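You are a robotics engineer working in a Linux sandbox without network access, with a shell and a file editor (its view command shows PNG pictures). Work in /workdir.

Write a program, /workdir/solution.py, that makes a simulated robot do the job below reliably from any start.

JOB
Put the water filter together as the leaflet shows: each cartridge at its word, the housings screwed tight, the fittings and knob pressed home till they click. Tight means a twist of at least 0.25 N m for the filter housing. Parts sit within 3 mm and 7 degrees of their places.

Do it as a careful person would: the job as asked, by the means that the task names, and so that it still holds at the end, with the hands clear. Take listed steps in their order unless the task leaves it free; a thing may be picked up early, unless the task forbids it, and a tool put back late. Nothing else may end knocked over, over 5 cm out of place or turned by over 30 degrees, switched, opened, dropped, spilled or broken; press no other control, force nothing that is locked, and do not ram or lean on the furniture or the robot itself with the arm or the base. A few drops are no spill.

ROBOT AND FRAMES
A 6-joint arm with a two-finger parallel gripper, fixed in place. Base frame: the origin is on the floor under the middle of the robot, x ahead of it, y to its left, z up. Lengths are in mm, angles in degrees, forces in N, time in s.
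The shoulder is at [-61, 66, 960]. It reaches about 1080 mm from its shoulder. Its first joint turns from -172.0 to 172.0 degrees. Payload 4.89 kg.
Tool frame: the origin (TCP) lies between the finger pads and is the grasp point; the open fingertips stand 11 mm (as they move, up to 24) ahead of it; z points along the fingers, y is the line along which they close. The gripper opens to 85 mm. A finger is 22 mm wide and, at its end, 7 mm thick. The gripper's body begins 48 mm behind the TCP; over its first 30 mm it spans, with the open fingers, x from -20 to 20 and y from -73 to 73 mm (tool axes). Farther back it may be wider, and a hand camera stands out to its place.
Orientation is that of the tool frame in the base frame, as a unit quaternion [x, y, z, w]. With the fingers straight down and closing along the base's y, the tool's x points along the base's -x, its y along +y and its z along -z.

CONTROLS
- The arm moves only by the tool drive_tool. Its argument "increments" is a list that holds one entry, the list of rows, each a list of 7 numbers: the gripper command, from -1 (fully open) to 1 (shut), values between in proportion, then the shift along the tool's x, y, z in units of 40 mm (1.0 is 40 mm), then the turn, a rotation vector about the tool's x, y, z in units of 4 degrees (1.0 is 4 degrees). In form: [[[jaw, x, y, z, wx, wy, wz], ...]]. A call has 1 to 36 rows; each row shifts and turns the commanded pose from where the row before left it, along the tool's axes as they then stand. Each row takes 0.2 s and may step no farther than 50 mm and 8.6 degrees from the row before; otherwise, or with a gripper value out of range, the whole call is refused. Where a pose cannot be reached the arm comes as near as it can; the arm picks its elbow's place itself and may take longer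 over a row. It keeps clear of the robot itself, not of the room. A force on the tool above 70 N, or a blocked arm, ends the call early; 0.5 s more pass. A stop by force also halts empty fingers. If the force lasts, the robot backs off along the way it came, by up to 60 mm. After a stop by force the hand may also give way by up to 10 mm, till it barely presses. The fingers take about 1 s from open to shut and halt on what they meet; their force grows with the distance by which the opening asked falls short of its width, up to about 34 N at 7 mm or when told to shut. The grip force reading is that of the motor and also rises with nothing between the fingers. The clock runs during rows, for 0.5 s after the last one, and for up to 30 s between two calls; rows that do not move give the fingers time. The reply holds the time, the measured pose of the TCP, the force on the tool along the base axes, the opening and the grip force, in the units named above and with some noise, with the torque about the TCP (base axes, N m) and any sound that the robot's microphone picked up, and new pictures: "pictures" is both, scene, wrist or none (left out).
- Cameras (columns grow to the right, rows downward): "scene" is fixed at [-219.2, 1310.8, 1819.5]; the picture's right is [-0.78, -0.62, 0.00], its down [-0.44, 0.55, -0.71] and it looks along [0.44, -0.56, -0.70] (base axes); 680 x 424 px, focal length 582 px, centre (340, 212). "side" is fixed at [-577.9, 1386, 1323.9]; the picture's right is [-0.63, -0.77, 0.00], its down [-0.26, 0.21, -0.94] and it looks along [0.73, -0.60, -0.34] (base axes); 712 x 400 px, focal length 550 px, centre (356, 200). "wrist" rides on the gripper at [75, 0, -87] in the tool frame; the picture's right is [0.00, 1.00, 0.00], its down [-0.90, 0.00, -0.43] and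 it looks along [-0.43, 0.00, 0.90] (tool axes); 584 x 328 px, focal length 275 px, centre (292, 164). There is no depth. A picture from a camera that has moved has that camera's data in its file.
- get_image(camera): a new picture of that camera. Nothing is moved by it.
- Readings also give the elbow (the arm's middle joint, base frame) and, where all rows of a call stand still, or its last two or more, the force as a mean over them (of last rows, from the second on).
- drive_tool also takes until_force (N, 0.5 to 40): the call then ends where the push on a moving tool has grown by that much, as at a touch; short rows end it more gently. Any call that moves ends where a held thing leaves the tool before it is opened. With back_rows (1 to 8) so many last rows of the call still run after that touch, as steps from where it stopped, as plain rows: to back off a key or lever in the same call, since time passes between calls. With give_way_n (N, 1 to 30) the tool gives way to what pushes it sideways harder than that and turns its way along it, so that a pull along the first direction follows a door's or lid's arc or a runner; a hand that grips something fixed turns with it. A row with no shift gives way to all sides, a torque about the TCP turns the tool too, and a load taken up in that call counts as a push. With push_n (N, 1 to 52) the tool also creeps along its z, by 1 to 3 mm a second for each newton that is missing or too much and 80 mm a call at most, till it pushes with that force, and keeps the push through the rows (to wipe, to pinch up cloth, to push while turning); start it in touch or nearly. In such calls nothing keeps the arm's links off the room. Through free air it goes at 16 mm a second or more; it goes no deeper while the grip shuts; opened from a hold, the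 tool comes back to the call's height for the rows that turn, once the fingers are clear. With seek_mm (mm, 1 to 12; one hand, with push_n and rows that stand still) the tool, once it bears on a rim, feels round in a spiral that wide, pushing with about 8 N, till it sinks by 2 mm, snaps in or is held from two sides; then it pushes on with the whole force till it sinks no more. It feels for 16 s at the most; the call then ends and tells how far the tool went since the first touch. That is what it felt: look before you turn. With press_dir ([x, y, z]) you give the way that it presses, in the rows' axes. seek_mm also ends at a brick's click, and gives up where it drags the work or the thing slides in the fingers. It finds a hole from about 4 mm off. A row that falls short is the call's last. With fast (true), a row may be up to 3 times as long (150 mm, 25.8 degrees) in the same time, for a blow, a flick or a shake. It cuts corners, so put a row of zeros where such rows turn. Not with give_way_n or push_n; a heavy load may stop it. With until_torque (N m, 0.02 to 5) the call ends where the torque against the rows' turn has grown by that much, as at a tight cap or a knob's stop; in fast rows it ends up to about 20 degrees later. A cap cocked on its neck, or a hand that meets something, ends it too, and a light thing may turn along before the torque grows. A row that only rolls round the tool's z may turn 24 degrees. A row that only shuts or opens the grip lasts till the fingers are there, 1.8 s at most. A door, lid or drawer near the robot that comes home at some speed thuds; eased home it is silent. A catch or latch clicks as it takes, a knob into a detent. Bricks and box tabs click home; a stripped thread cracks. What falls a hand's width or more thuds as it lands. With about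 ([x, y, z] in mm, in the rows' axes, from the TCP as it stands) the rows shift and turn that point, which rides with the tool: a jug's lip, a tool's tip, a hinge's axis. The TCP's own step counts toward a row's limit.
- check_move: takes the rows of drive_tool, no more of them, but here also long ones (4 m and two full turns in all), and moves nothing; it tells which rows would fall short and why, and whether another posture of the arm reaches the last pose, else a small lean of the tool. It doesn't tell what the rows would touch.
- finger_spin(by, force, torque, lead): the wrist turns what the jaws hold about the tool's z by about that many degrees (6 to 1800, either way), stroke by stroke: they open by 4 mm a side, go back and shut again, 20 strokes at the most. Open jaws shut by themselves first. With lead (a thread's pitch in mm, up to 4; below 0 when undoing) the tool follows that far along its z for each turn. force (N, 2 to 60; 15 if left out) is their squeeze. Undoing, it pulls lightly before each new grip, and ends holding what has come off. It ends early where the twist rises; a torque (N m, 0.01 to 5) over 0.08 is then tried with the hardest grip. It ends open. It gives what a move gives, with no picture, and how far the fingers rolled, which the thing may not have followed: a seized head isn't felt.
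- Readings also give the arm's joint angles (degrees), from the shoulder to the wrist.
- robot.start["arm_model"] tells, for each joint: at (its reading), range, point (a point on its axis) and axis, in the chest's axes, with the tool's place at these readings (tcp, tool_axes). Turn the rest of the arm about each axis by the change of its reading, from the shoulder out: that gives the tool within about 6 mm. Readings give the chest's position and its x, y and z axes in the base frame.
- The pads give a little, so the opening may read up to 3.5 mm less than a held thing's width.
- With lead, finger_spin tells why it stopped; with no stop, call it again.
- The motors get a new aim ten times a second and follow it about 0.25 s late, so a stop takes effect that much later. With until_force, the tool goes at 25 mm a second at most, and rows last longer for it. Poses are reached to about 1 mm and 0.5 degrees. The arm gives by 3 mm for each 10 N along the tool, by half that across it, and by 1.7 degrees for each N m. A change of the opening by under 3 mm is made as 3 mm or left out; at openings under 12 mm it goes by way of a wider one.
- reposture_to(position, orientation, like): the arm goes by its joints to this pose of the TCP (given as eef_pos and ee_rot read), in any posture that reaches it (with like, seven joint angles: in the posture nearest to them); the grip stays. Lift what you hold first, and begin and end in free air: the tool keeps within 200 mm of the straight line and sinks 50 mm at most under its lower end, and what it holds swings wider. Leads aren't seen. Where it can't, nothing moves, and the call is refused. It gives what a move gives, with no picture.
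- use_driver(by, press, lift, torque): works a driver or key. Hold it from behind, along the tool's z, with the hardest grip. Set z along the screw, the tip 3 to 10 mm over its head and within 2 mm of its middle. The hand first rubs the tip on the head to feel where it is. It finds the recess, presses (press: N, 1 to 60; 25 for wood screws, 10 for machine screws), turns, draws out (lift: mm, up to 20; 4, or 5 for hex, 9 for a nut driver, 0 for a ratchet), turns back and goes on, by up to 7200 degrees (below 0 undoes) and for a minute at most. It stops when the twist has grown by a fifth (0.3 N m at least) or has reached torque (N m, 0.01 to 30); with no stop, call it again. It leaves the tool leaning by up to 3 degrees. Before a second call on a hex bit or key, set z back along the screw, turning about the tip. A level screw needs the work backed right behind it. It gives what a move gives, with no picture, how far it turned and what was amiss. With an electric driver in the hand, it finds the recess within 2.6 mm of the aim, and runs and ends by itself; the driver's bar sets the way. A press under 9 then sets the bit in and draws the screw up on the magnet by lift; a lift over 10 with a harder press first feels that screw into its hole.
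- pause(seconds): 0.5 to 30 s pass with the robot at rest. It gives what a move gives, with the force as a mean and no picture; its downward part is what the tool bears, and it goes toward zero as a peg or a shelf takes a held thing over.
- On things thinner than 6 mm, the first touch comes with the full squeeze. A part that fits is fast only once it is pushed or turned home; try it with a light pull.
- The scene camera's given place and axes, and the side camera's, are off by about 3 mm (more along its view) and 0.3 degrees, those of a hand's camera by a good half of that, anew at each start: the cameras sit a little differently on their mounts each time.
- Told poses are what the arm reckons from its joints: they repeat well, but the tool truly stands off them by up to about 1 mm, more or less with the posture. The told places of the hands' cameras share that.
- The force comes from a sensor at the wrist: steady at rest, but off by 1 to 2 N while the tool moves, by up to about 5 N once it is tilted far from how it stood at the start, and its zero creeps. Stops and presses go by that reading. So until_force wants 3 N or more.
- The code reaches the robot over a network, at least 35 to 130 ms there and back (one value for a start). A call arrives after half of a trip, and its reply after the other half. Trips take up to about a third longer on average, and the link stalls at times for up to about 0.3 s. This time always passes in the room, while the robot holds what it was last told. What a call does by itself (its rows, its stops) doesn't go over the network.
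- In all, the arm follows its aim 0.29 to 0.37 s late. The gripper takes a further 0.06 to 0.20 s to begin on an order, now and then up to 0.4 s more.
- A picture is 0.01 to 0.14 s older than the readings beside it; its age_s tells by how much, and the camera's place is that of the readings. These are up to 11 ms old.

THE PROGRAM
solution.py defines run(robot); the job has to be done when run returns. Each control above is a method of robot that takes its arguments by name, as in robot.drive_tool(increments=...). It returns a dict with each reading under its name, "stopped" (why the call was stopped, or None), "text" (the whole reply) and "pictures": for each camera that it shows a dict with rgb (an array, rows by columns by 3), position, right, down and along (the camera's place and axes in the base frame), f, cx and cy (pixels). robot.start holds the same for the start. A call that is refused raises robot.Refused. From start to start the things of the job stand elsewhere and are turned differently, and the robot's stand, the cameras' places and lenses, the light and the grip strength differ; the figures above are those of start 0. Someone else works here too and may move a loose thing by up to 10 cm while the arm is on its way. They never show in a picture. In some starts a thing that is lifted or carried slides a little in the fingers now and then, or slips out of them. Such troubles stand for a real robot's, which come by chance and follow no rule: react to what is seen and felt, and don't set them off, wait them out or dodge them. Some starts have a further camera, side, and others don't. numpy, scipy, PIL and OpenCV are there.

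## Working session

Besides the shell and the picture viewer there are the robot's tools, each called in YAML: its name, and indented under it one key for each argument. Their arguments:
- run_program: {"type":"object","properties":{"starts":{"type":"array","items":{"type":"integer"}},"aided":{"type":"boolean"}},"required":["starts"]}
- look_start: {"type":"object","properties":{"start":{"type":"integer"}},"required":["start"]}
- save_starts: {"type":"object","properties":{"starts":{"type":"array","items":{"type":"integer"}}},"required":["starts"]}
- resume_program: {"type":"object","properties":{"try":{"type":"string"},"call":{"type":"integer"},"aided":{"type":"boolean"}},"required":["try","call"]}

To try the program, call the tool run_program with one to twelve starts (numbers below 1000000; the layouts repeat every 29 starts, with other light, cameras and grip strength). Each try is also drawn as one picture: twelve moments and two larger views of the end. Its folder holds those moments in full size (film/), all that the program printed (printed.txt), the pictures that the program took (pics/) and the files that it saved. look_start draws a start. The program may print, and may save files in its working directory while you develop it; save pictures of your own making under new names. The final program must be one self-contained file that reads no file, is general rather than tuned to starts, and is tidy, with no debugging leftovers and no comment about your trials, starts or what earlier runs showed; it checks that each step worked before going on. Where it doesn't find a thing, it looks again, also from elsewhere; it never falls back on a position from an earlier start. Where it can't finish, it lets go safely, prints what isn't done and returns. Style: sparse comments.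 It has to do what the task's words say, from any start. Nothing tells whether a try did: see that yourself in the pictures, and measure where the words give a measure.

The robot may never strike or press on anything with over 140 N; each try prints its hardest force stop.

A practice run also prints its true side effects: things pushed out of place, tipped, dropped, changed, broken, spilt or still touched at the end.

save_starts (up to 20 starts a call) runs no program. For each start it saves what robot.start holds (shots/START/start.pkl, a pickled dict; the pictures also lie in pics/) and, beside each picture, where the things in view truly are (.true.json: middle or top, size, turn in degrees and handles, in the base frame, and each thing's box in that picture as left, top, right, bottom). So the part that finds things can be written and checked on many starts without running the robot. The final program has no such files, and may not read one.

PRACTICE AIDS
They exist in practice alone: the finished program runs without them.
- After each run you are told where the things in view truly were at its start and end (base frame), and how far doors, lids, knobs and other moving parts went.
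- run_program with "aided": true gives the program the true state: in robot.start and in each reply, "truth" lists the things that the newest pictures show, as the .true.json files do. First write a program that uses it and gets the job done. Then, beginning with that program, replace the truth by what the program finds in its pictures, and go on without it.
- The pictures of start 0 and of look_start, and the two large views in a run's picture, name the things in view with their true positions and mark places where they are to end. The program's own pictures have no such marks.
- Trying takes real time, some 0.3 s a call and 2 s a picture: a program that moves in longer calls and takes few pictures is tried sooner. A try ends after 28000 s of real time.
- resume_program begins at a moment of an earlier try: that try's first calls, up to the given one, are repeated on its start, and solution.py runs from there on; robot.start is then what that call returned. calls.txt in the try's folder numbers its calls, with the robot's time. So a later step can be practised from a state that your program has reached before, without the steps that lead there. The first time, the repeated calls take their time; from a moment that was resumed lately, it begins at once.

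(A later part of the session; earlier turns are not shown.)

```bash
cd /workdir; cat src/d_arm.py src/e_parts.py
```

```text
# ---------------------------------------------------------------- the arm

HUB, MAST, MAST_HEAD = np.array([60., 0, 960]), np.array([-90., -177]), 1425
UPPER_ARM, FOREARM, SIDESTEP, WRIST, HAND = 425, 392, 134, 100, 242
LINK_GIRTH = 72
DOWN = np.diag([-1., 1, -1])
ROW_SHIFT, ROW_TURN = 47, 8.2


class Posture:
    """The elbow-up posture for tool poses T."""

    def __init__(self, T):
        self.T = T
        self.centre = T[..., :3, 3] - HAND * T[..., :3, 2]
        w = self.centre - HUB
        rho = np.maximum(np.hypot(w[..., 0], w[..., 1]), SIDESTEP + 1)
        slew = heading(w) - np.degrees(np.arcsin(SIDESTEP / rho))
        R = turn(Z, slew)
        M = np.swapaxes(R, -1, -2) @ T[..., :3, :3] @ DOWN
        pitch = np.arctan2(M[..., 0, 2], M[..., 2, 2])
        self.angles = np.stack([slew, np.degrees(pitch), -np.degrees(np.arcsin(np.clip(M[..., 1, 2], -1, 1))),
                                np.degrees(np.arctan2(M[..., 1, 0], M[..., 1, 1]))], -1)
        self.out, self.side = R[..., 0], R[..., 1]
        self.run = np.sqrt(rho ** 2 - SIDESTEP ** 2) - WRIST * np.cos(pitch)
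        self.rise = w[..., 2] + WRIST * np.sin(pitch)
        self.span = np.hypot(self.run, self.rise)

    def links(self):
        """Points along the forearm, then along the wrist."""
        span = np.clip(self.span, 60, UPPER_ARM + FOREARM)
        lift = np.arctan2(self.rise, self.run) + np.arccos(
            np.clip((UPPER_ARM ** 2 + span ** 2 - FOREARM ** 2) / (2 * UPPER_ARM * span), -1, 1))
        elbow = HUB + UPPER_ARM * (np.cos(lift)[..., None] * self.out + np.sin(lift)[..., None] * Z)
        end = HUB + self.run[..., None] * self.out + self.rise[..., None] * Z
        knee = end + SIDESTEP * self.side
        points = [elbow + t * (end - elbow) for t in np.linspace(0, 1, 9)]
        points += [end + t * (knee - end) for t in (.33, .66, 1)]
        points += [knee + t * (self.centre - knee) for t in (-.2, .5, 1)]
        return np.stack(points + [self.centre - 20 * self.T[..., :3, 2]], -2)

    def possible(self):
        slew, pitch, yaw, roll = np.moveaxis(self.angles, -1, 0)
        parts = apply(self.T, [(0, 0, 0), (0, 0, -80), (70, 0, -100), (0, 0, -150)])
        links = self.links
        gap = np.linalg.norm(parts[..., None, :] - links[..., None, :9, :], axis=-1).min((-1, -2))
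        points = np.concatenate([links, parts], -2)
        girth = np.where(np.isin(np.arange(points.shape[-2]), range(2, 6)), 72, 92) + 150 * (points[..., 2] > MAST_HEAD)
        from_mast = (np.linalg.norm(points[..., :2] - MAST, axis=-1) - girth).min(-1)
        return ((self.span < 808) & (self.span > 190) & (self.run > 140) & (np.abs(slew) < 125) & (gap > 118)
                & (from_mast > 0) & (pitch > -100) & (pitch < 85) & (np.abs(yaw) < 68) & (np.abs(roll) < 170))


def orientation(angles):
    slew, pitch, yaw, roll = np.moveaxis(angles, -1, 0)
    return turn(Z, slew) @ turn(Y, pitch) @ turn(X, yaw) @ turn(Z, roll) @ DOWN


def between(A, B, step=ROW_SHIFT, twist=ROW_TURN, back=0):
    """Poses from after A to B. The point that lies back mm up the tool goes straight, and the
    wrist keeps within its joints' ranges."""
    a, b = Posture(A).angles, Posture(B).angles
    start, end = apply(A, -back * Z), apply(B, -back * Z)
    slight = Rotation.from_matrix(A[:3, :3].T @ B[:3, :3])
    n = 1
    while True:
        t = (np.arange(n + 1) / n)[:, None]
        if slight.magnitude() < .2 and abs(a[3] - b[3]) < 180:
            R = A[:3, :3] @ Rotation.from_rotvec(t * slight.as_rotvec()).as_matrix()
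        else:
            R = orientation(a + t * (b - a))
        poses = frame(R, start + t * (end - start) + back * R[..., 2])
        worst = max(apart(poses[:-1], poses[1:]).max() / twist,
                    np.linalg.norm(np.diff(poses[:, :3, 3], axis=0), axis=1).max() / step)
        if worst <= 1:
            return poses[1:]
        n = max(n + 1, int(n * worst))


def backed(T, distance):
    return T @ shift(0, 0, -distance)


class Arm:
    """Drives the tool through poses and keeps track of where it has been told to be."""

    def __init__(self, robot):
        self.robot, self.heard = robot, []
        self.read(robot.start)
        self.aim, self.jaws = self.pose.copy(), min(self.opening, 85)
        self.mount = inv(self.pose) @ camera_pose(robot.start['pictures']['wrist'])

    def read(self, reply):
        self.reply = reply
        self.pose = frame(Rotation.from_quat(reply['ee_rot']).as_matrix(), reply['eef_pos'])
        self.opening, self.stopped = reply['opening'], reply.get('stopped')
        self.force = np.array(reply.get('mean force', reply['ft_force']), float)
        self.moment = np.array(reply['moment'], float)
        self.heard += [line for line in reply.get('text', '').split('\n') if line.startswith('heard')]

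    def follow(self, steps, look=False, loaded=False, **options):
        """Run through steps, each a pose or an opening of the jaws. False if that was cut short."""
        rows, aims, aim = [], [], self.aim
        for step in steps:
            if np.ndim(step):
                delta, aim = inv(aim) @ step, step
            else:
                delta, self.jaws = np.eye(4), float(np.clip(step, 0, 85))
            rows.append([1 - 2 * self.jaws / 85, *(delta[:3, 3] / 40).tolist(),
                         *(Rotation.from_matrix(delta[:3, :3]).as_rotvec(degrees=True) / 4).tolist()])
            aims.append(aim)
        for first in range(0, len(rows), 36):
            last = min(first + 36, len(rows))
            shown = {'pictures': 'wrist'} if look and last == len(rows) else {}
            self.read(self.robot.drive_tool(increments=[rows[first:last]], **shown, **options))
            self.aim = aims[last - 1]
            off = inv(self.aim) @ self.pose
            lag, twist = off[:3, 3], Rotation.from_matrix(off[:3, :3]).as_rotvec()
            if self.stopped:
                self.aim = self.pose.copy()
                return False
            if loaded:
                continue
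            if np.linalg.norm(lag) > 4 or np.linalg.norm(twist) > .05:
                self.aim = self.pose.copy()
                return False
            self.aim = self.aim @ frame(Rotation.from_rotvec(.25 * twist).as_matrix(), .25 * lag)
        return True

    def line(self, T, step=ROW_SHIFT, **options):
        return self.follow(list(between(self.aim, T, step)), **options)

    def grip(self, width, **options):
        return self.follow([width], **options)

    def view(self):
        picture = (self.reply.get('pictures') or {}).get('wrist')
        return View(picture or self.robot.get_image(camera='wrist')['pictures']['wrist'], self.mount, self.opening)


# ---------------------------------------------------------------- the kit
# The base's frame has its origin on the bench, x from IN to OUT and y from the ports to the necks.
# A part's frame has its origin at the end that goes in, and lines up with the base's when it is home.

TABLE, DECK, BLOCK_TOP, RACK_TOP = 740, 28, 20, 12
NECKS, NECK_Y, PORT_Y = (-86, 0, 86), 32, -42
PORTS = {-130: 'blue', -100: 'red', -68: 'green', -40: 'green', 0: 'black', 40: 'green', 68: 'green', 130: 'metal'}
UPRIGHT = np.eye(4)
NEEDLE = 225


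class Kind:
    """A sort of thing.

    rests: how it stands or lies, the likeliest first. repeat: the turn about z after which its shape
    is the same (0: any). marked: its face tells how it is turned all the same.
    """

    def __init__(self, name, pieces, rests, repeat=0, pitch=2.5, fans=(), marked=False):
        self.name, self.solid, self.rests, self.repeat = name, Solid(pieces, pitch), rests, repeat
        self.fans, self.marked = fans, marked
        self.points = self.solid.skin(4 if fans else 20)
        self.middle = (self.points.min(0) + self.points.max(0)) / 2
        self.radius = np.linalg.norm(self.points - self.middle, axis=1).max()
        self.turns = spin(np.arange(0, 360, 360 if marked else repeat or 15))

    def grips(self):
        grips = [grip for fan in self.fans for grip in fan if takes(self.solid, *grip[:2])]
        return Grips([(S @ G, *rest) for S in spin(np.arange(0, 360, 15 if self.marked else 360)) for G, *rest in grips])


def lying(height, roll=0, pitch=0):
    return shift(0, 0, height) @ frame(turn(Y, 90 + pitch) @ turn(Z, roll))


def upturned(height):
    return frame(turn(Y, 180), (0, 0, height))


def side_fans(centres, close, width, dip, ways=(Y, -Y), cost=4):
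    """Grips on a thing that lies on its side, from one of the ways; they serve only to move it."""
    return [fan(np.array(centre), close, np.cross(way, close), width, dips=(dip,), tilts=(90, 75, 105, 60, 120), cost=cost)
            for way in ways for centre in centres]


def base_pieces():
    pieces = box((-145.8, -68.5, 0), (145.8, 68.5, 27.7), 'white') + post(27.7, 40.6, 3.9, 'grey', at=(98, PORT_Y))
    for x in NECKS:
        at = (x, NECK_Y)
        pieces += post(27.7, 44.3, 23.6, 'grey', at=at) + post(44.3, 44.35, 20.1, 'hole', at=at)
        pieces += post(44.3, 51.5, 6.7, 'grey', at=at)
    for x, tone in PORTS.items():
        pieces += post(27.7, 39.4, 7.8 if tone == 'green' else 8.8, tone, at=(x, PORT_Y))
    return pieces


def cartridge(name, tone):
    pieces = post(0, 6, 18.8, 'grey') + post(6, 50.3, 18.3, tone) + post(50.3, 64.9, 18.4, 'white')
    pieces += post(64.9, 77, 18.3, tone) + post(77, 85.5, 18.8, 'grey')
    pieces += post(85.5, 85.55, 16.9, tone, bore=10) + post(85.5, 85.55, 6.8, 'hole')
    return Kind(name, pieces, [UPRIGHT, lying(18.8)],
                fans=[fan(z * Z, Y, -Z, 37, (12,), cost=(70 - z) / 14) for z in (70, 56, 42)])


def link_pieces():
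    pieces = pipe([(-14, 0, 18.4)] + bend(-5.1, 28.2, 8.9, 180, 90) + bend(5.1, 28.2, 8.9, 90, 0) + [(14, 0, 18.4)],
                  5.7, 'green')
    for x in (-14, 14):
        pieces += post(0, 11.5, 4.15, 'white', at=(x, 0)) + post(11.5, 20.4, 6.66, 'green', at=(x, 0))
    return pieces


def spout():
    path = np.array([(0, -y, z) for y, z in ((0, 32), (0, 100), (1.8, 109), (7.3, 116.7), (15, 121.1), (26, 122.2),
                                             (38.9, 119), (44.4, 108), (44.1, 93))])
    pieces = post(0, 12, 5, 'white') + post(12, 15.5, 11.7, 'metal') + post(15.5, 32.1, 7.7, 'metal')
    fans = [fan(25 * Z, Y, -Z, 15.6, dips=(5, 7), tilts=BOTH_WAYS),
            fan(path[4:6].mean(0), X, -Z, 8.8, (9,), tilts=STEEP, cost=1)]
    fans += [fan(z * Z, Y, -Z, 8.8, dips=(3.3, 5.5), tilts=BOTH_WAYS, cost=z / 60) for z in (44, 60, 76, 90)]
    for a, b in (path[4:6], path[7:9]):
        fans.append(fan((a + b) / 2, np.cross(X, unit(b - a)), unit(b - a), 8.8, dips=(2.6,), tilts=BOTH_WAYS, cost=2))
    return Kind('spout', pieces + pipe(path, 4.2, 'metal'), [lying(12.3, -1.2, 4.1), lying(12.3, 181.2, 4.1)], 360,
                fans=fans)


BASE = Kind('base', base_pieces(), [UPRIGHT], 360)
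BLOCK = Kind('block', box((-65, -98, 0), (65, 98, BLOCK_TOP), 'wood'), [UPRIGHT], 180)
RACK = Kind('rack', box((-125, -20.5, 0), (125, -13.5, 11.8), 'wood') + box((-125, 13.5, 0), (125, 20.5, 11.8), 'wood')
            + box((-125, -13.5, 0), (-108, 13.5, 4), 'wood') + box((108, -13.5, 0), (125, 13.5, 4), 'wood'),
            [UPRIGHT], 180)
LEAFLET = Kind('leaflet', box((-210, 0, -1), (210, 297, 0), 'paper', shift(0, 0, 1) @ frame(turn(X, 62)))
               + box((-190, 18, 0), (190, 140, 30), 'paper', edges=False), [UPRIGHT], 360)
SEAL = Kind('seal', post(0, 5, 28.46, 'red', bore=24.2), [UPRIGHT, shift(0, 0, RACK_TOP)],
            fans=[fan((26.3, 0, 4.3), X, -Z, 6.5, (2.5,), tilts=(0,))])
CARTRIDGES = [cartridge('silt cartridge', 'white'), cartridge('carbon cartridge', 'black'),
              cartridge('mineral cartridge', 'orange')]
HOUSING = Kind('housing', post(0, 17.4, 27.8, 'blue', bore=23) + post(17.4, 81.6, 27, 'glass')
               + post(81.6, 97.5, 27.8, 'blue'), [UPRIGHT, lying(27.8)],
               fans=[fan(z * Z, Y, -Z, 56.3, (13,), cost=abs(78 - z) / 14) for z in (84, 72, 58)]
               + [fan(z * Z, Y, -Z, 56.3, (4.5,), tilts=TILTS[5:], cost=4) for z in (68, 44)])
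LINK = Kind('link', link_pieces(), [UPRIGHT, lying(6.9, 90, 1.5)], 180, 1.8,
            [fan(20 * Z, X, -Z, 41.9, (6,), (5,), BOTH_WAYS), fan(37 * Z, Y, -Z, 11.4, (8,), tilts=STEEP, cost=1),
             *side_fans([(x, 0, 21.5) for x in (-7, 7)], Z, 43, 4.8)])
ELBOW = Kind('elbow', post(0, 11.5, 5.1, 'white') + post(11.5, 36.2, 8, 'blue')
             + rod((0, 0, 28.2), (-22.2, 0, 28.2), 6.7, 'blue') + rod((-22.2, 0, 28.2), (-25, 0, 28.2), 5.5, 'white'),
             [lying(8, 90), lying(8, -90)], 360, 1.8,
             [fan((-8.5, 0, 28.2), X, -Z, 33, (6,), (6,), BOTH_WAYS), fan(28 * Z, Y, -Z, 16, (8,), tilts=STEEP),
              *side_fans([(x, 0, 18.1) for x in (-6, 0, 6)], Z, 36.2, 5.8), *side_fans([(-21.5, 0, 28.2)], Z, 13.4, 5.8),
              *side_fans([(0, 0, 9)], X, 16, 5.8, cost=7)])
STOPPER = Kind('stopper', post(0, 11.5, 5, 'white') + post(11.5, 26.5, 7.6, 'red'), [lying(7.8), upturned(26.5)], 0, 1.5,
               [fan(21 * Z, Y, -Z, 15.8, (6,), (5.8,)), fan(23.5 * Z, Y, -Z, 15.8, dips=(5.6, 3.5), cost=.5),
                *side_fans([(0, y, 13.5) for y in (-6, 0, 6)], Z, 27.5, 5.6, (X,))])
GAUGE = Kind('gauge', post(0, 12, 5, 'white') + post(12, 21.2, 7, 'metal') + post(21.2, 34.55, 16.74, 'black')
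             + post(34.55, 34.65, 14.9, 'white'), [UPRIGHT, shift(0, 0, 8), lying(16.7), upturned(34.65)],
             fans=[fan(28 * Z, Y, -Z, 33.3, (7, 4), (6,), (0, 15, 30, 45, 60, 90, 135))], marked=True)
KNOB = Kind('knob', post(0, 17, 12.95, 'black'), [UPRIGHT, lying(13)], pitch=2,
            fans=[fan(10 * Z, Y, -Z, 25.9, (6.5, 3.5), (6,), (0, 15, 30, 45, 60, 90, 135))])
SPOUT = spout()


class Site:
    """A part's place on the base.

    mouth: how far over its home the part first meets the base. drop: from how high it may be let go.
    """

    def __init__(self, kind, x, y, z=DECK, mouth=12, drop=3):
        self.kind, self.home, self.mouth, self.drop = kind, shift(x, y, z), mouth, drop


def leaflet_steps():
    return [[Site(SEAL, x, NECK_Y, mouth=17, drop=16.2) for x in NECKS],
            [Site(kind, x, NECK_Y, mouth=26, drop=1) for kind, x in zip(CARTRIDGES, NECKS)],
            [Site(HOUSING, x, NECK_Y, 40, mouth=74, drop=0) for x in sorted(NECKS, key=abs)],
            [Site(LINK, x, PORT_Y) for x in (-54, 54)],
            [Site(STOPPER, -100, PORT_Y), Site(ELBOW, -130, PORT_Y)],
            [Site(GAUGE, 0, PORT_Y)], [Site(KNOB, 98, PORT_Y, 30, mouth=11)], [Site(SPOUT, 130, PORT_Y)]]
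```

```bash
cd /workdir; cat src/f_find.py src/g_space.py
```

```text
def fit(solid, T, views, spans, others=(), prior=None, camera=False):
    """Draw the outline onto the pictures' edges. spans: how far to search (px) in each round.

    prior: a pose, a pivot and a 6 x 6 weight that hold the fit to it. With camera, the hand
    camera's mounting error is fitted too and the views are corrected for it.
    """
    for span in spans:
        pivot = T[:3, 3] if prior is None else apply(T @ inv(prior[0]), prior[1])
        A, b = np.diag([1e-2] * 3 + [3.] * 3 + [.05] * 3 + [1e4] * 3), np.zeros(12)
        for view in views:
            edges = Outline(view, solid, T, others)
            if len(edges) < 3:
                continue
            miss, weight = edges.search(span)
            rate = edges.rates()
            J = np.hstack([rate, np.cross(edges.points - pivot, rate),
                           -rate @ view.R, -np.cross(edges.points - view.eye, rate) @ view.R])
            weight = weight / (1 + (3 * miss / span / edges.zoom) ** 2)
            A += J.T @ (J * weight[:, None])
            b += J.T @ (weight * miss)
        if prior is not None:
            A[:6, :6] += prior[2]
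            b[:6] += prior[2] @ np.r_[prior[1] - pivot, Rotation.from_matrix(prior[0][:3, :3] @ T[:3, :3].T).as_rotvec()]
        n = 12 if camera else 6
        step = np.linalg.solve(A[:n, :n], b[:n])
        T = nudge(T, step[:6], pivot)
        for view in views if camera else ():
            view.correct(view.error @ nudge(np.eye(4), step[6:], np.zeros(3)))
    return T


def scan(solid, T, views, moves, others=()):
    """The pose, of T after each of some small moves, whose outline the views show best."""
    score = np.zeros(len(moves))
    for view in views:
        edges = Outline(view, solid, T, others)
        if len(edges):
            score += edges.evidence(view.project(apply(moves, edges.points)).swapaxes(0, 1))[0].sum(0)
    return moves[score.argmax()] @ T


def slides(T, xs, ys=(0,), turns=(0,)):
    """Moves along the x and y axes of T, with turns about its z axis."""
    x, y, degrees = (a.ravel() for a in np.meshgrid(xs, ys, turns))
    return T @ frame(turn(Z, degrees), np.column_stack([x, y, 0 * x])) @ inv(T)


def level(T, pivot=None, slack=0.01):
    """A prior that lets a pose slide and turn on its support, and leave it by about slack (mm)."""
    firm = 1 / slack ** 2
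    return T, T[:3, 3] if pivot is None else pivot, np.diag([0, 0, firm, 400 * firm, 400 * firm, 0])


def match(solid, T, view, others=(), span=1.2):
    """The share of the expected outline that the view shows, and how long that outline is."""
    edges = Outline(view, solid, T, others)
    if len(edges) < 3:
        return 0, 0
    miss, weight = edges.search(span)
    return float(np.mean(weight * (np.abs(miss) < span * edges.zoom))), len(edges)


def base_guesses(view):
    """Poses of the base at which the row of coloured ports fits a view, the best first."""
    count, _, stats, middles = cv2.connectedComponentsWithStats((view.tones['green'] > 100).astype(np.uint8))
    spots = view.ground(middles[1:][stats[1:, cv2.CC_STAT_AREA] < 900], TABLE + 35)
    spots = spots[np.linalg.norm(spots - HUB, axis=1) < 1100]
    if not len(spots):
        return []
    R = turn(Z, np.arange(0, 360, 1.5))
    T = np.concatenate([frame(R, spots[:, None] - R @ (x, PORT_Y, 35)).reshape(-1, 4, 4) for x in (-40, 40)])
    score = 0
    for x, tone in PORTS.items():
        if tone != 'metal':
            blurred = cv2.dilate(view.tones[tone], np.ones((3, 3)))
            score = score + sample(blurred, view.project(apply(T, (x, PORT_Y, 35)))) / 7
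    slab = [(x, y, DECK) for x in (-135, -43, 43, 135) for y in (-15, 20, 55)]
    score = score * sample(view.tones['white'], view.project(apply(T, slab))).mean(1)
    return [T[i] for i in np.argsort(-score)[:2] if score[i] > .35]


def find_base(views):
    best, found = .6, None
    for view in views:
        for T in base_guesses(view):
            T = fit(BASE.solid, T, [view], (5, 4, 3, 2), prior=level(T))
            share, length = match(BASE.solid, T, view, span=2)
            if share > best and length > 150:
                best, found = share, T
    return found


# ---------------------------------------------------------------- finding things

class Thing:
    """slack: how far (mm) its height may be off; small where it rests on a known level."""

    def __init__(self, kind, T, slack=.01):
        self.kind, self.T, self.slack, self.share, self.doubts = kind, T, slack, 1, 0

    @property
    def place(self):
        return apply(self.T, self.kind.middle)

    def meets(self, other, depth=3):
        if np.linalg.norm(self.place - other.place) > self.kind.radius + other.kind.radius:
            return False
        small, large = sorted((self, other), key=lambda thing: thing.kind.radius)
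        if large.kind is LEAFLET:
            x, y, _ = apply(inv(large.T), small.place)
            return abs(x) < 215 and -3 < y < 170
        points = small.kind.points
        if small.T[2, 2] > .9:
            points = points[points[:, 2] > min(13, points[:, 2].max() - 1)]
        inside = large.kind.solid.distance(apply(inv(large.T) @ small.T, points))
        return np.mean(inside < -depth) > .04 or small.kind is large.kind and np.mean(inside < 1) > .4


def screens(things, near, reach=70):
    """Those of the things that may hide a part of near."""
    def close(thing):
        gap = thing.place - near.place
        return thing is not near and np.linalg.norm(gap[:2]) < thing.kind.radius + near.kind.radius + reach
    return [(thing.kind.solid, thing.T) for thing in things if close(thing)]


def support(thing, views, others=(), span=1.3):
    """The share of a thing's outline that the views show."""
    share, length = np.array([match(thing.kind.solid, thing.T, view, others, span) for view in views]).reshape(-1, 2).T
    return share @ length / (length.sum() + 8)


def best_views(views, thing, count):
    seen = [view for view in views if view.shows(thing.place, margin=12)[0]]
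    return sorted(seen, key=lambda view: np.linalg.norm((view.eye - thing.place) * [1.3, 1.3, 1]))[:count]


def settle(thing, views, others=(), reach=4):
    """The thing with its pose fitted to views in which it may be off by about reach (mm)."""
    solid = thing.kind.solid
    zoom = max(view.zoom(np.linalg.norm(view.eye - thing.place)) for view in views)
    steps = np.linspace(-reach, reach, 2 * int(reach * zoom / 1.3) + 1)
    T = scan(solid, thing.T, views, slides(np.eye(4), steps, steps), others)
    T = fit(solid, T, views, (3.5, 3, 2.5, 2, 1.5, 1.5), others, level(T, apply(T, thing.kind.middle), thing.slack))
    return Thing(thing.kind, T, thing.slack)


def read_dial(T, view):
    """The gauge's pose T, turned so that the needle points as in the view."""
    degrees = np.arange(0, 360, 1.5)
    points = apply(T @ spin(degrees), [(r, 0, 34.6) for r in np.arange(3, 9.6, .5)])
    if T[2, 2] < .9 or not view.shows(points[::10]).all():
        return None
    return T @ spin(degrees[sample(view.colour, view.project(points))[..., 1:].sum((1, 2)).argmin()] - NEEDLE)


def find_leaflet(views, bench):
    T = bench @ shift(0, 220, 0)
    for moves in ((0,), np.arange(-75, 110, 1.5), np.arange(-7, 7, .5)), (np.arange(-150, 150, 1.5),):
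        T = scan(LEAFLET.solid, T, views, slides(T, *moves))
    leaflet = settle(Thing(LEAFLET, T), views)
    return [leaflet] if support(leaflet, views) > .15 else []


def at_rest(thing, bench):
    """The thing put exactly into the one of its rests that it is near, or None."""
    T = inv(bench) @ thing.T
    for rest in thing.kind.rests:
        if thing.kind.repeat == 0 and abs(rest[2, 2]) < .9:
            rest = rest @ spin(heading(rest[2, :3]) - heading(T[2, :3]))
        R = T[:3, :3] @ rest[:3, :3].T
        S = spin(np.degrees(np.arctan2(R[1, 0] - R[0, 1], R[0, 0] + R[1, 1]))) @ rest
        gap = apply(T, thing.kind.middle) - apply(S, thing.kind.middle)
        if abs(gap[2]) < 3.5 and apart(S, T) < np.clip(300 / thing.kind.radius, 5, 14):
            return Thing(thing.kind, bench @ moved(S, gap * [1, 1, 0]))
    return None


def odd_rests(kind):
    """Poses in which a thing may lie on or lean against others."""
    rests = []
    for rest, (pitch, height) in itertools.product(kind.rests, ((-22, 0), (22, 0), (0, BLOCK_TOP + 4), (0, 42))):
        T = frame(turn(Y, pitch)) @ rest
        if rest[2, 2] < .9 or not pitch or kind is SEAL:
            rests.append(moved(T, (height - apply(T, kind.points)[:, 2].min()) * Z))
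    return rests


def pattern(kind, rest):
    """How a thing at rest looks from above: points, their tones, and weights for and against."""
    points = apply(rest, kind.points)
    cell = np.clip(kind.radius / 30, 1.2, 4)
    low, high = points.min(0) - 12, points.max(0) + 12
    x, y = np.meshgrid(np.arange(low[0], high[0], cell), np.arange(low[1], high[1], cell))
    eye = 1e5 * Z
    rays = unit(np.column_stack([x.ravel(), y.ravel(), 0 * x.ravel()]) - eye)
    depth, piece = (a.reshape(x.shape) for a in kind.solid.cast(apply(inv(rest), eye), rays @ rest[:3, :3]))
    tone, z = kind.solid.tone[piece], eye[2] + depth * rays[:, 2].reshape(x.shape)
    telling = (piece >= 0) & (tone != TONE['grey'])
    nearest = tuple(ndimage.distance_transform_edt(~telling, return_distances=False, return_indices=True))
    tone = np.where(telling, tone, np.bincount(tone[telling]).argmax())
    z, gap = z[nearest], cell * ndimage.distance_transform_edt(piece < 0)
    picks = [np.flatnonzero(mask) for mask in (telling, (gap > 3.5) & (gap < 8.5) | (piece >= 0) & ~telling)]
    picks = [np.random.default_rng(0).permutation(pick)[:int(40 + kind.radius * 1.2)] for pick in picks]
    weight = np.r_[np.full(len(picks[0]), 1 / len(picks[0])), np.full(len(picks[1]), -.8 / len(picks[1]))]
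    pick = np.concatenate(picks)
    return np.column_stack([x.flat[pick], y.flat[pick], z.flat[pick]]), tone.flat[pick], weight


class Chart:
    """Views laid over one another on level planes above a part of the bench."""

    def __init__(self, views, bench, low, high, cell=2.5):
        self.views, self.bench, self.low, self.cell = views, bench, np.array(low, float), cell
        self.size = tuple(((np.array(high) - self.low) / cell).astype(int))
        self.layers, self.weights = {}, {}

    def warp(self, view, image, z):
        origin = apply(self.bench, (*self.low, z)) - view.eye
        lens = np.array([[view.f, 0, view.middle[0]], [0, view.f, view.middle[1]], [0, 0, 1]])
        H = lens @ view.R.T @ np.column_stack([self.bench[:3, :2] * self.cell, origin])
        return shares(cv2.warpPerspective(image, H, self.size, flags=cv2.INTER_LINEAR | cv2.WARP_INVERSE_MAP))

    def layer(self, tone, z):
        if z not in self.weights:
            x, y = np.meshgrid(*(self.low[i] + self.cell * np.arange(self.size[i], dtype=np.float32) for i in (0, 1)))
            eyes = [apply(inv(self.bench), view.eye).tolist() for view in self.views]
            weights = [self.warp(view, view.clear, z) / (1 + ((x - e[0]) ** 2 + (y - e[1]) ** 2) / (e[2] - z) ** 2) ** 3
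                       * (e[2] > z + 40) for view, e in zip(self.views, eyes)]
            self.weights[z] = levels(np.array(weights) / (sum(weights) + .01))
        if (tone, z) not in self.layers:
            self.layers[tone, z] = sum(shares(weight) * self.warp(view, view.cues[TONES[tone]], z)
                                       for view, weight in zip(self.views, self.weights[z]))
        return self.layers[tone, z]

    def guesses(self, kind, rest, count):
        """The poses, all turns of rest, at which the chart looks most like the kind."""
        points, tones, weights = pattern(kind, rest)
        centre = apply(rest, kind.middle) * [1, 1, 0]
        repeat = kind.repeat if rest[2, 2] > .99 else 360
        turns = np.arange(0, repeat or 1, np.clip(330 / kind.radius, 3, 15))
        pad = int(np.linalg.norm((points - centre)[:, :2], axis=1).max() / self.cell) + 2
        keys = [(tone, 4 * round(z / 4)) for tone, z in zip(tones, points[:, 2])]
        padded = {key: np.pad(self.layer(*key), pad, 'edge') for key in set(keys)}
        w, h = self.size
        best, best_turn = np.full((h, w), -1, np.float32), np.zeros((h, w))
        for degrees in turns:
            score = np.zeros((h, w), np.float32)
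            cells = np.rint(apply(spin(degrees), points - centre)[:, :2] / self.cell).astype(int) + pad
            for key, (i, j), weight in zip(keys, cells, weights):
                score = cv2.scaleAdd(padded[key][j:j + h, i:i + w], weight, score)
            best_turn[score > best] = degrees
            best = np.maximum(best, score)
        peaks = np.argwhere((best == cv2.dilate(best, disc(7 / self.cell))) & (best > .08))
        peaks = peaks[np.argsort(-best[tuple(peaks.T)])[:count]]
        return [(best[j, i], self.bench @ shift(*(self.low + self.cell * np.array([i, j])), 0)
                 @ spin(best_turn[j, i]) @ shift(-centre) @ rest) for j, i in peaks]

    def find(self, kind, rests, known, count=1, tries=6, enough=.3, slack=.01):
        """Up to count things of a kind that lie clear of the known ones, the surest first."""
        guesses = sorted((guess for rest in rests for guess in self.guesses(kind, rest, 40)), key=lambda guess: -guess[0])
        tried = []
        for score, T in guesses:
            sure = [guessed for share, guessed, _ in tried if share > .55]
            if len(sure) >= count and (score < .8 * min(sure) or len(tried) >= tries + 2 * count - 2):
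                break
            thing = Thing(kind, T)
            views = best_views(self.views, thing, 4)
            if len(tried) >= tries + 2 * count + (12 if kind.radius < 35 else -2) or not views:
                continue
            if any(thing.meets(other, 6) for other in known):
                continue
            others = screens(known, thing)
            starts = [T]
            if T[2, 2] < .5 and kind.repeat == 0:
                starts.append(nudge(T, np.r_[0, 0, 0, np.pi * Z], thing.place))
            fits = [settle(Thing(kind, S, slack), views, others, max(4, kind.radius / 12)) for S in starts]
            tried.append(max(((support(thing, views, others), score, thing) for thing in fits), key=lambda t: t[0]))
        found = []
        Chart.log = [(round(a, 2), round(float(b), 2), apply(inv(self.bench), c.place).round()) for a, b, c in tried]  #dbg
        for share, score, thing in sorted(tried, key=lambda t: -t[0] - .5 * t[1]):
            if share > enough and len(found) < count and not any(thing.meets(other) for other in known + found):
                found.append(thing)
                thing.share = share
        return found

    def filled(self, z):
        """Where no view looks through the level z onto the bare bench."""
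        return np.max([self.warp(view, view.bare, z) for view in self.views], 0) < .7


# ---------------------------------------------------------------- free space

CELL, CORNER, CELLS = 1.25, np.array([-660., -460]), (880, 1280)


def cell_places(coarse=1):
    rows, columns = np.mgrid[:CELLS[0]:coarse, :CELLS[1]:coarse] + (coarse - 1) / 2
    return CORNER[0] + CELL * columns, CORNER[1] + CELL * rows


@functools.lru_cache(100)
def relief(solid, pose):
    T = np.reshape(pose, (4, 4))
    corners = (apply(T, solid.skin(40))[:, :2] - CORNER) / CELL
    (x0, y0), (x1, y1) = np.clip([corners.min(0) - 8, corners.max(0) + 9], 0, CELLS[::-1]).astype(int)
    rows, columns = np.mgrid[y0:y1, x0:x1].reshape(2, -1)
    eye = T[:3, 3] + 1e5 * Z
    rays = unit(np.column_stack([CORNER[0] + CELL * columns, CORNER[1] + CELL * rows, 0 * rows]) - eye)
    return rows, columns, eye[2] + solid.cast(apply(inv(T), eye), rays @ T[:3, :3])[0] * rays[:, 2]


def stamped(heights, bench, things):
    """A map of heights over the bench, raised by some things."""
    heights = heights.copy()
    for thing in things:
        rows, columns, tops = relief(thing.kind.solid, tuple((inv(bench) @ thing.T).flat))
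        heights[rows, columns] = np.maximum(heights[rows, columns], tops)
    return heights


class Space:
    """What stands on the bench, as a map of heights, and which poses and paths keep clear of it."""

    def __init__(self, bench, heights, failures=()):
        self.bench, self.to_bench, self.heights, self.failures = bench, inv(bench), heights, failures
        self.grown = {}
        coarse = cv2.dilate(heights, np.ones((9, 9), np.uint8))[4::8, 4::8]
        reach = np.hypot(*np.mgrid[-8:9, -8:9]) * 8 * CELL
        self.for_links = ndimage.grey_dilation(coarse, footprint=reach < LINK_GIRTH,
                                               structure=np.sqrt(np.maximum(LINK_GIRTH ** 2 - reach ** 2, 0)))

    def headroom(self, T, points, margin):
        """How high the lowest of the points, carried to poses T, is over what lies within margin of it."""
        if margin not in self.grown:
            self.grown[margin] = cv2.dilate(self.heights, disc(margin / CELL))
        return self.over(self.grown[margin], CELL, apply(self.to_bench @ T, points))

    @staticmethod
    def over(heights, cell, points):
        column = np.clip((points[..., 0] - CORNER[0]) / cell + .5, 0, heights.shape[1] - 1).astype(int)
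        row = np.clip((points[..., 1] - CORNER[1]) / cell + .5, 0, heights.shape[0] - 1).astype(int)
        return (points[..., 2] - heights[row, column]).min(-1)

    def reaches(self, T):
        """Which tool poses the arm can take with its links clear of everything."""
        posture = Posture(T.reshape(-1, 4, 4))
        return posture.possible() & (self.over(self.for_links, 8 * CELL, apply(self.to_bench, posture.links)) > 0)

    def fits(self, T, ok, width, margins, floor=None, load=None):
        """Which of the tool poses marked ok keep pads, knuckles and body that far from everything.

        floor: how near the pads may come to what is under them. load: points of a held thing.
        """
        tests = list(zip(hand_points(round(width)), margins, (margins[0] if floor is None else floor, *margins[1:])))
        if load is not None:
            tests.append((load, margins[0], margins[0]))
        ok = ok.copy()
        for points, margin, height in tests:
            if ok.any():
                ok[ok] = self.headroom(T[ok], points, margin) > height
        return ok

    def free(self, T, width, margins, floor=None, load=None):
        return self.fits(T.reshape(-1, 4, 4), self.reaches(T), width, margins, floor, load)

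    def disfavour(self, poses):
        """A cost for tool poses like those that have not worked before."""
        return sum(8 * (np.linalg.norm(poses[:, :3, 3] - T[:3, 3], axis=1) < 25) * (apart(poses, T) < 20)
                   for T in self.failures)

    def raised(self, T, width, load=None):
        """The pose T, lifted till hand and load are clear."""
        poses = moved(T, np.outer(np.arange(0, 260, 5), Z))
        return poses[self.free(poses, width, SNUG, load=load).argmax()]

    def route(self, start, end, width, load=None):
        """Poses that lead from start to end, or None."""
        A, B = self.raised(start, width, load), self.raised(end, width, load)

        def passable(P, Q, back=0):
            poses = between(P, Q, 14, 4, back)
            far = np.minimum(*(np.linalg.norm(poses[:, :3, 3] - E[:3, 3], axis=1) + 3 * apart(poses, E)
                               for E in (A, B))) > 50
            return (self.free(poses[far], width, WIDE, load=load).all()
                    and self.free(poses[~far], width, TIGHT, load=load).all())

        def inward(T):
            return unit(unit((HUB - T[:3, 3]) * [1, 1, 0]) - self.bench[:3, 1])

        def leg(P, Q, step):
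            return [] if np.allclose(P, Q) else [*between(P, Q, step)]

        low = min(A[2, 3], B[2, 3])
        for height, pull in sorted(itertools.product((0, 20, 45, 75, 110, 150, 200, 260), (0, 50, 130)),
                                   key=lambda option: option[0] + 1.5 * option[1]):
            P, Q = (moved(T, max(0, low + height - T[2, 3]) * Z + pull * inward(T)) for T in (A, B))
            if not self.free(np.array([P, Q]), width, TIGHT, load=load).all():
                continue
            for back in (0, HAND) if angle(A[:3, 2], B[:3, 2]) > 20 else (0,):
                if passable(P, Q, back) and (not pull or passable(A, P) and passable(Q, B)):
                    rise, sink = leg(start, A, 12) + leg(A, P, 35), leg(Q, B, 35) + leg(B, end, 12)
                    return rise + rise[-1:] + [*between(P, Q, back=back)] + [Q][:len(sink)] + sink
        return None


TIGHT, SNUG, ROOMY, WIDE = (1, 2.5, 5), (2.5, 5, 10), (5, 9, 15), (15, 15, 15)


def first_heights(bench):
    """What is taken to be in the way before the bench has been seen: the robot's stand alone."""
    x, y = cell_places()
    hub = apply(inv(bench), HUB)
    return np.where(np.hypot(x - hub[0], y - hub[1]) < 110, 330, 0).astype(np.float32)


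def first_cover(bench, tool):
    """Heights that cover the unseen bench: higher towards the leaflet, but not where the hand already is."""
    x, y = cell_places()
    here = apply(inv(bench), tool[:3, 3])
    return np.minimum(np.clip((y - 110) * 2.5, 175, 420),
                      here[2] - 35 + 2 * np.maximum(np.hypot(x - here[0], y - here[1]) - 110, 0)).astype(np.float32)


def lookouts(mount, target, distance, tilts=(0, 15, 30, 45)):
    """Tool poses from which the hand camera has target in the clear part of its picture."""
    ways = np.array([turn(Z, a) @ turn(Y, t) @ -Z for t in tilts for a in range(0, 360, 30 if t else 360)])
    level_ways = turn(Z, np.arange(0, 360, 15)) @ X
    along, right = (x.reshape(-1, 3) for x in np.broadcast_arrays(ways[:, None], level_ways))
    down = unit(np.cross(along, right))
    R = np.stack([np.cross(down, along), down, along], -1) @ turn(X, -7)
    return frame(R, target - distance * along) @ inv(mount), angle(along, -Z)


def effort(A, B):
    """About how many rows it takes from pose A to poses B."""
    turned = np.linalg.norm((Posture(B).angles - Posture(A).angles) @ [[1, 0, 0], [0, 1, 0], [0, 0, 1], [1, 0, 0]], axis=-1)
    return np.maximum(np.linalg.norm(B[..., :3, 3] - A[..., :3, 3], axis=-1) / ROW_SHIFT, turned / ROW_TURN)


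def within(things, bench, x, y):
    """How far places on the bench lie inside the smallest convex patch that holds the things."""
    points = np.vstack([apply(inv(bench) @ thing.T, thing.kind.points) for thing in things])
    sides = ConvexHull(points[(points[:, 2] < 60) & (points[:, 2] > -2), :2]).equations
    return -(np.multiply.outer(x, sides[:, 0]) + np.multiply.outer(y, sides[:, 1]) + sides[:, 2]).max(-1)


def strange_heights(views, bench, known, complete):
    """Heights that cover whatever stands about besides the known things.

    complete: the whole kit is known, so that nothing else lies among its parts.
    """
    coarse = 4
    x, y = cell_places(coarse)
    chart = Chart(views, bench, (x[0, 0], y[0, 0]), (x[0, -1] + 1.5 * coarse * CELL, y[-1, 0] + 1.5 * coarse * CELL),
                  coarse * CELL)
    taken = cv2.dilate(stamped(np.zeros(CELLS, np.float32), bench, known), disc(22 / CELL))[2::coarse, 2::coarse] > 0
    if complete:
        taken |= within(known, bench, x, y) > -10
    filled = chart.filled(0)
    front = np.median(np.where(filled, 0, y).min(0)[np.abs(x[0]) < 350])
    strange = cv2.morphologyEx((filled & ~taken & (y > front + 20)).astype(np.uint8), cv2.MORPH_OPEN, disc(2)) > 0
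    strange = filled & (cv2.dilate(strange.astype(np.uint8), disc(1)) > 0)
    heights = np.zeros(x.shape, np.float32)
    for z in range(10, 180, 10):
        heights[strange] = z
        strange &= chart.filled(z)
    heights[strange] = np.maximum(175, 2 * (y[strange] - 160))
    heights = np.maximum(heights, 2 * (y - 380))
    return np.maximum(first_heights(bench), np.kron(heights, np.ones((coarse, coarse)))).astype(np.float32)
```

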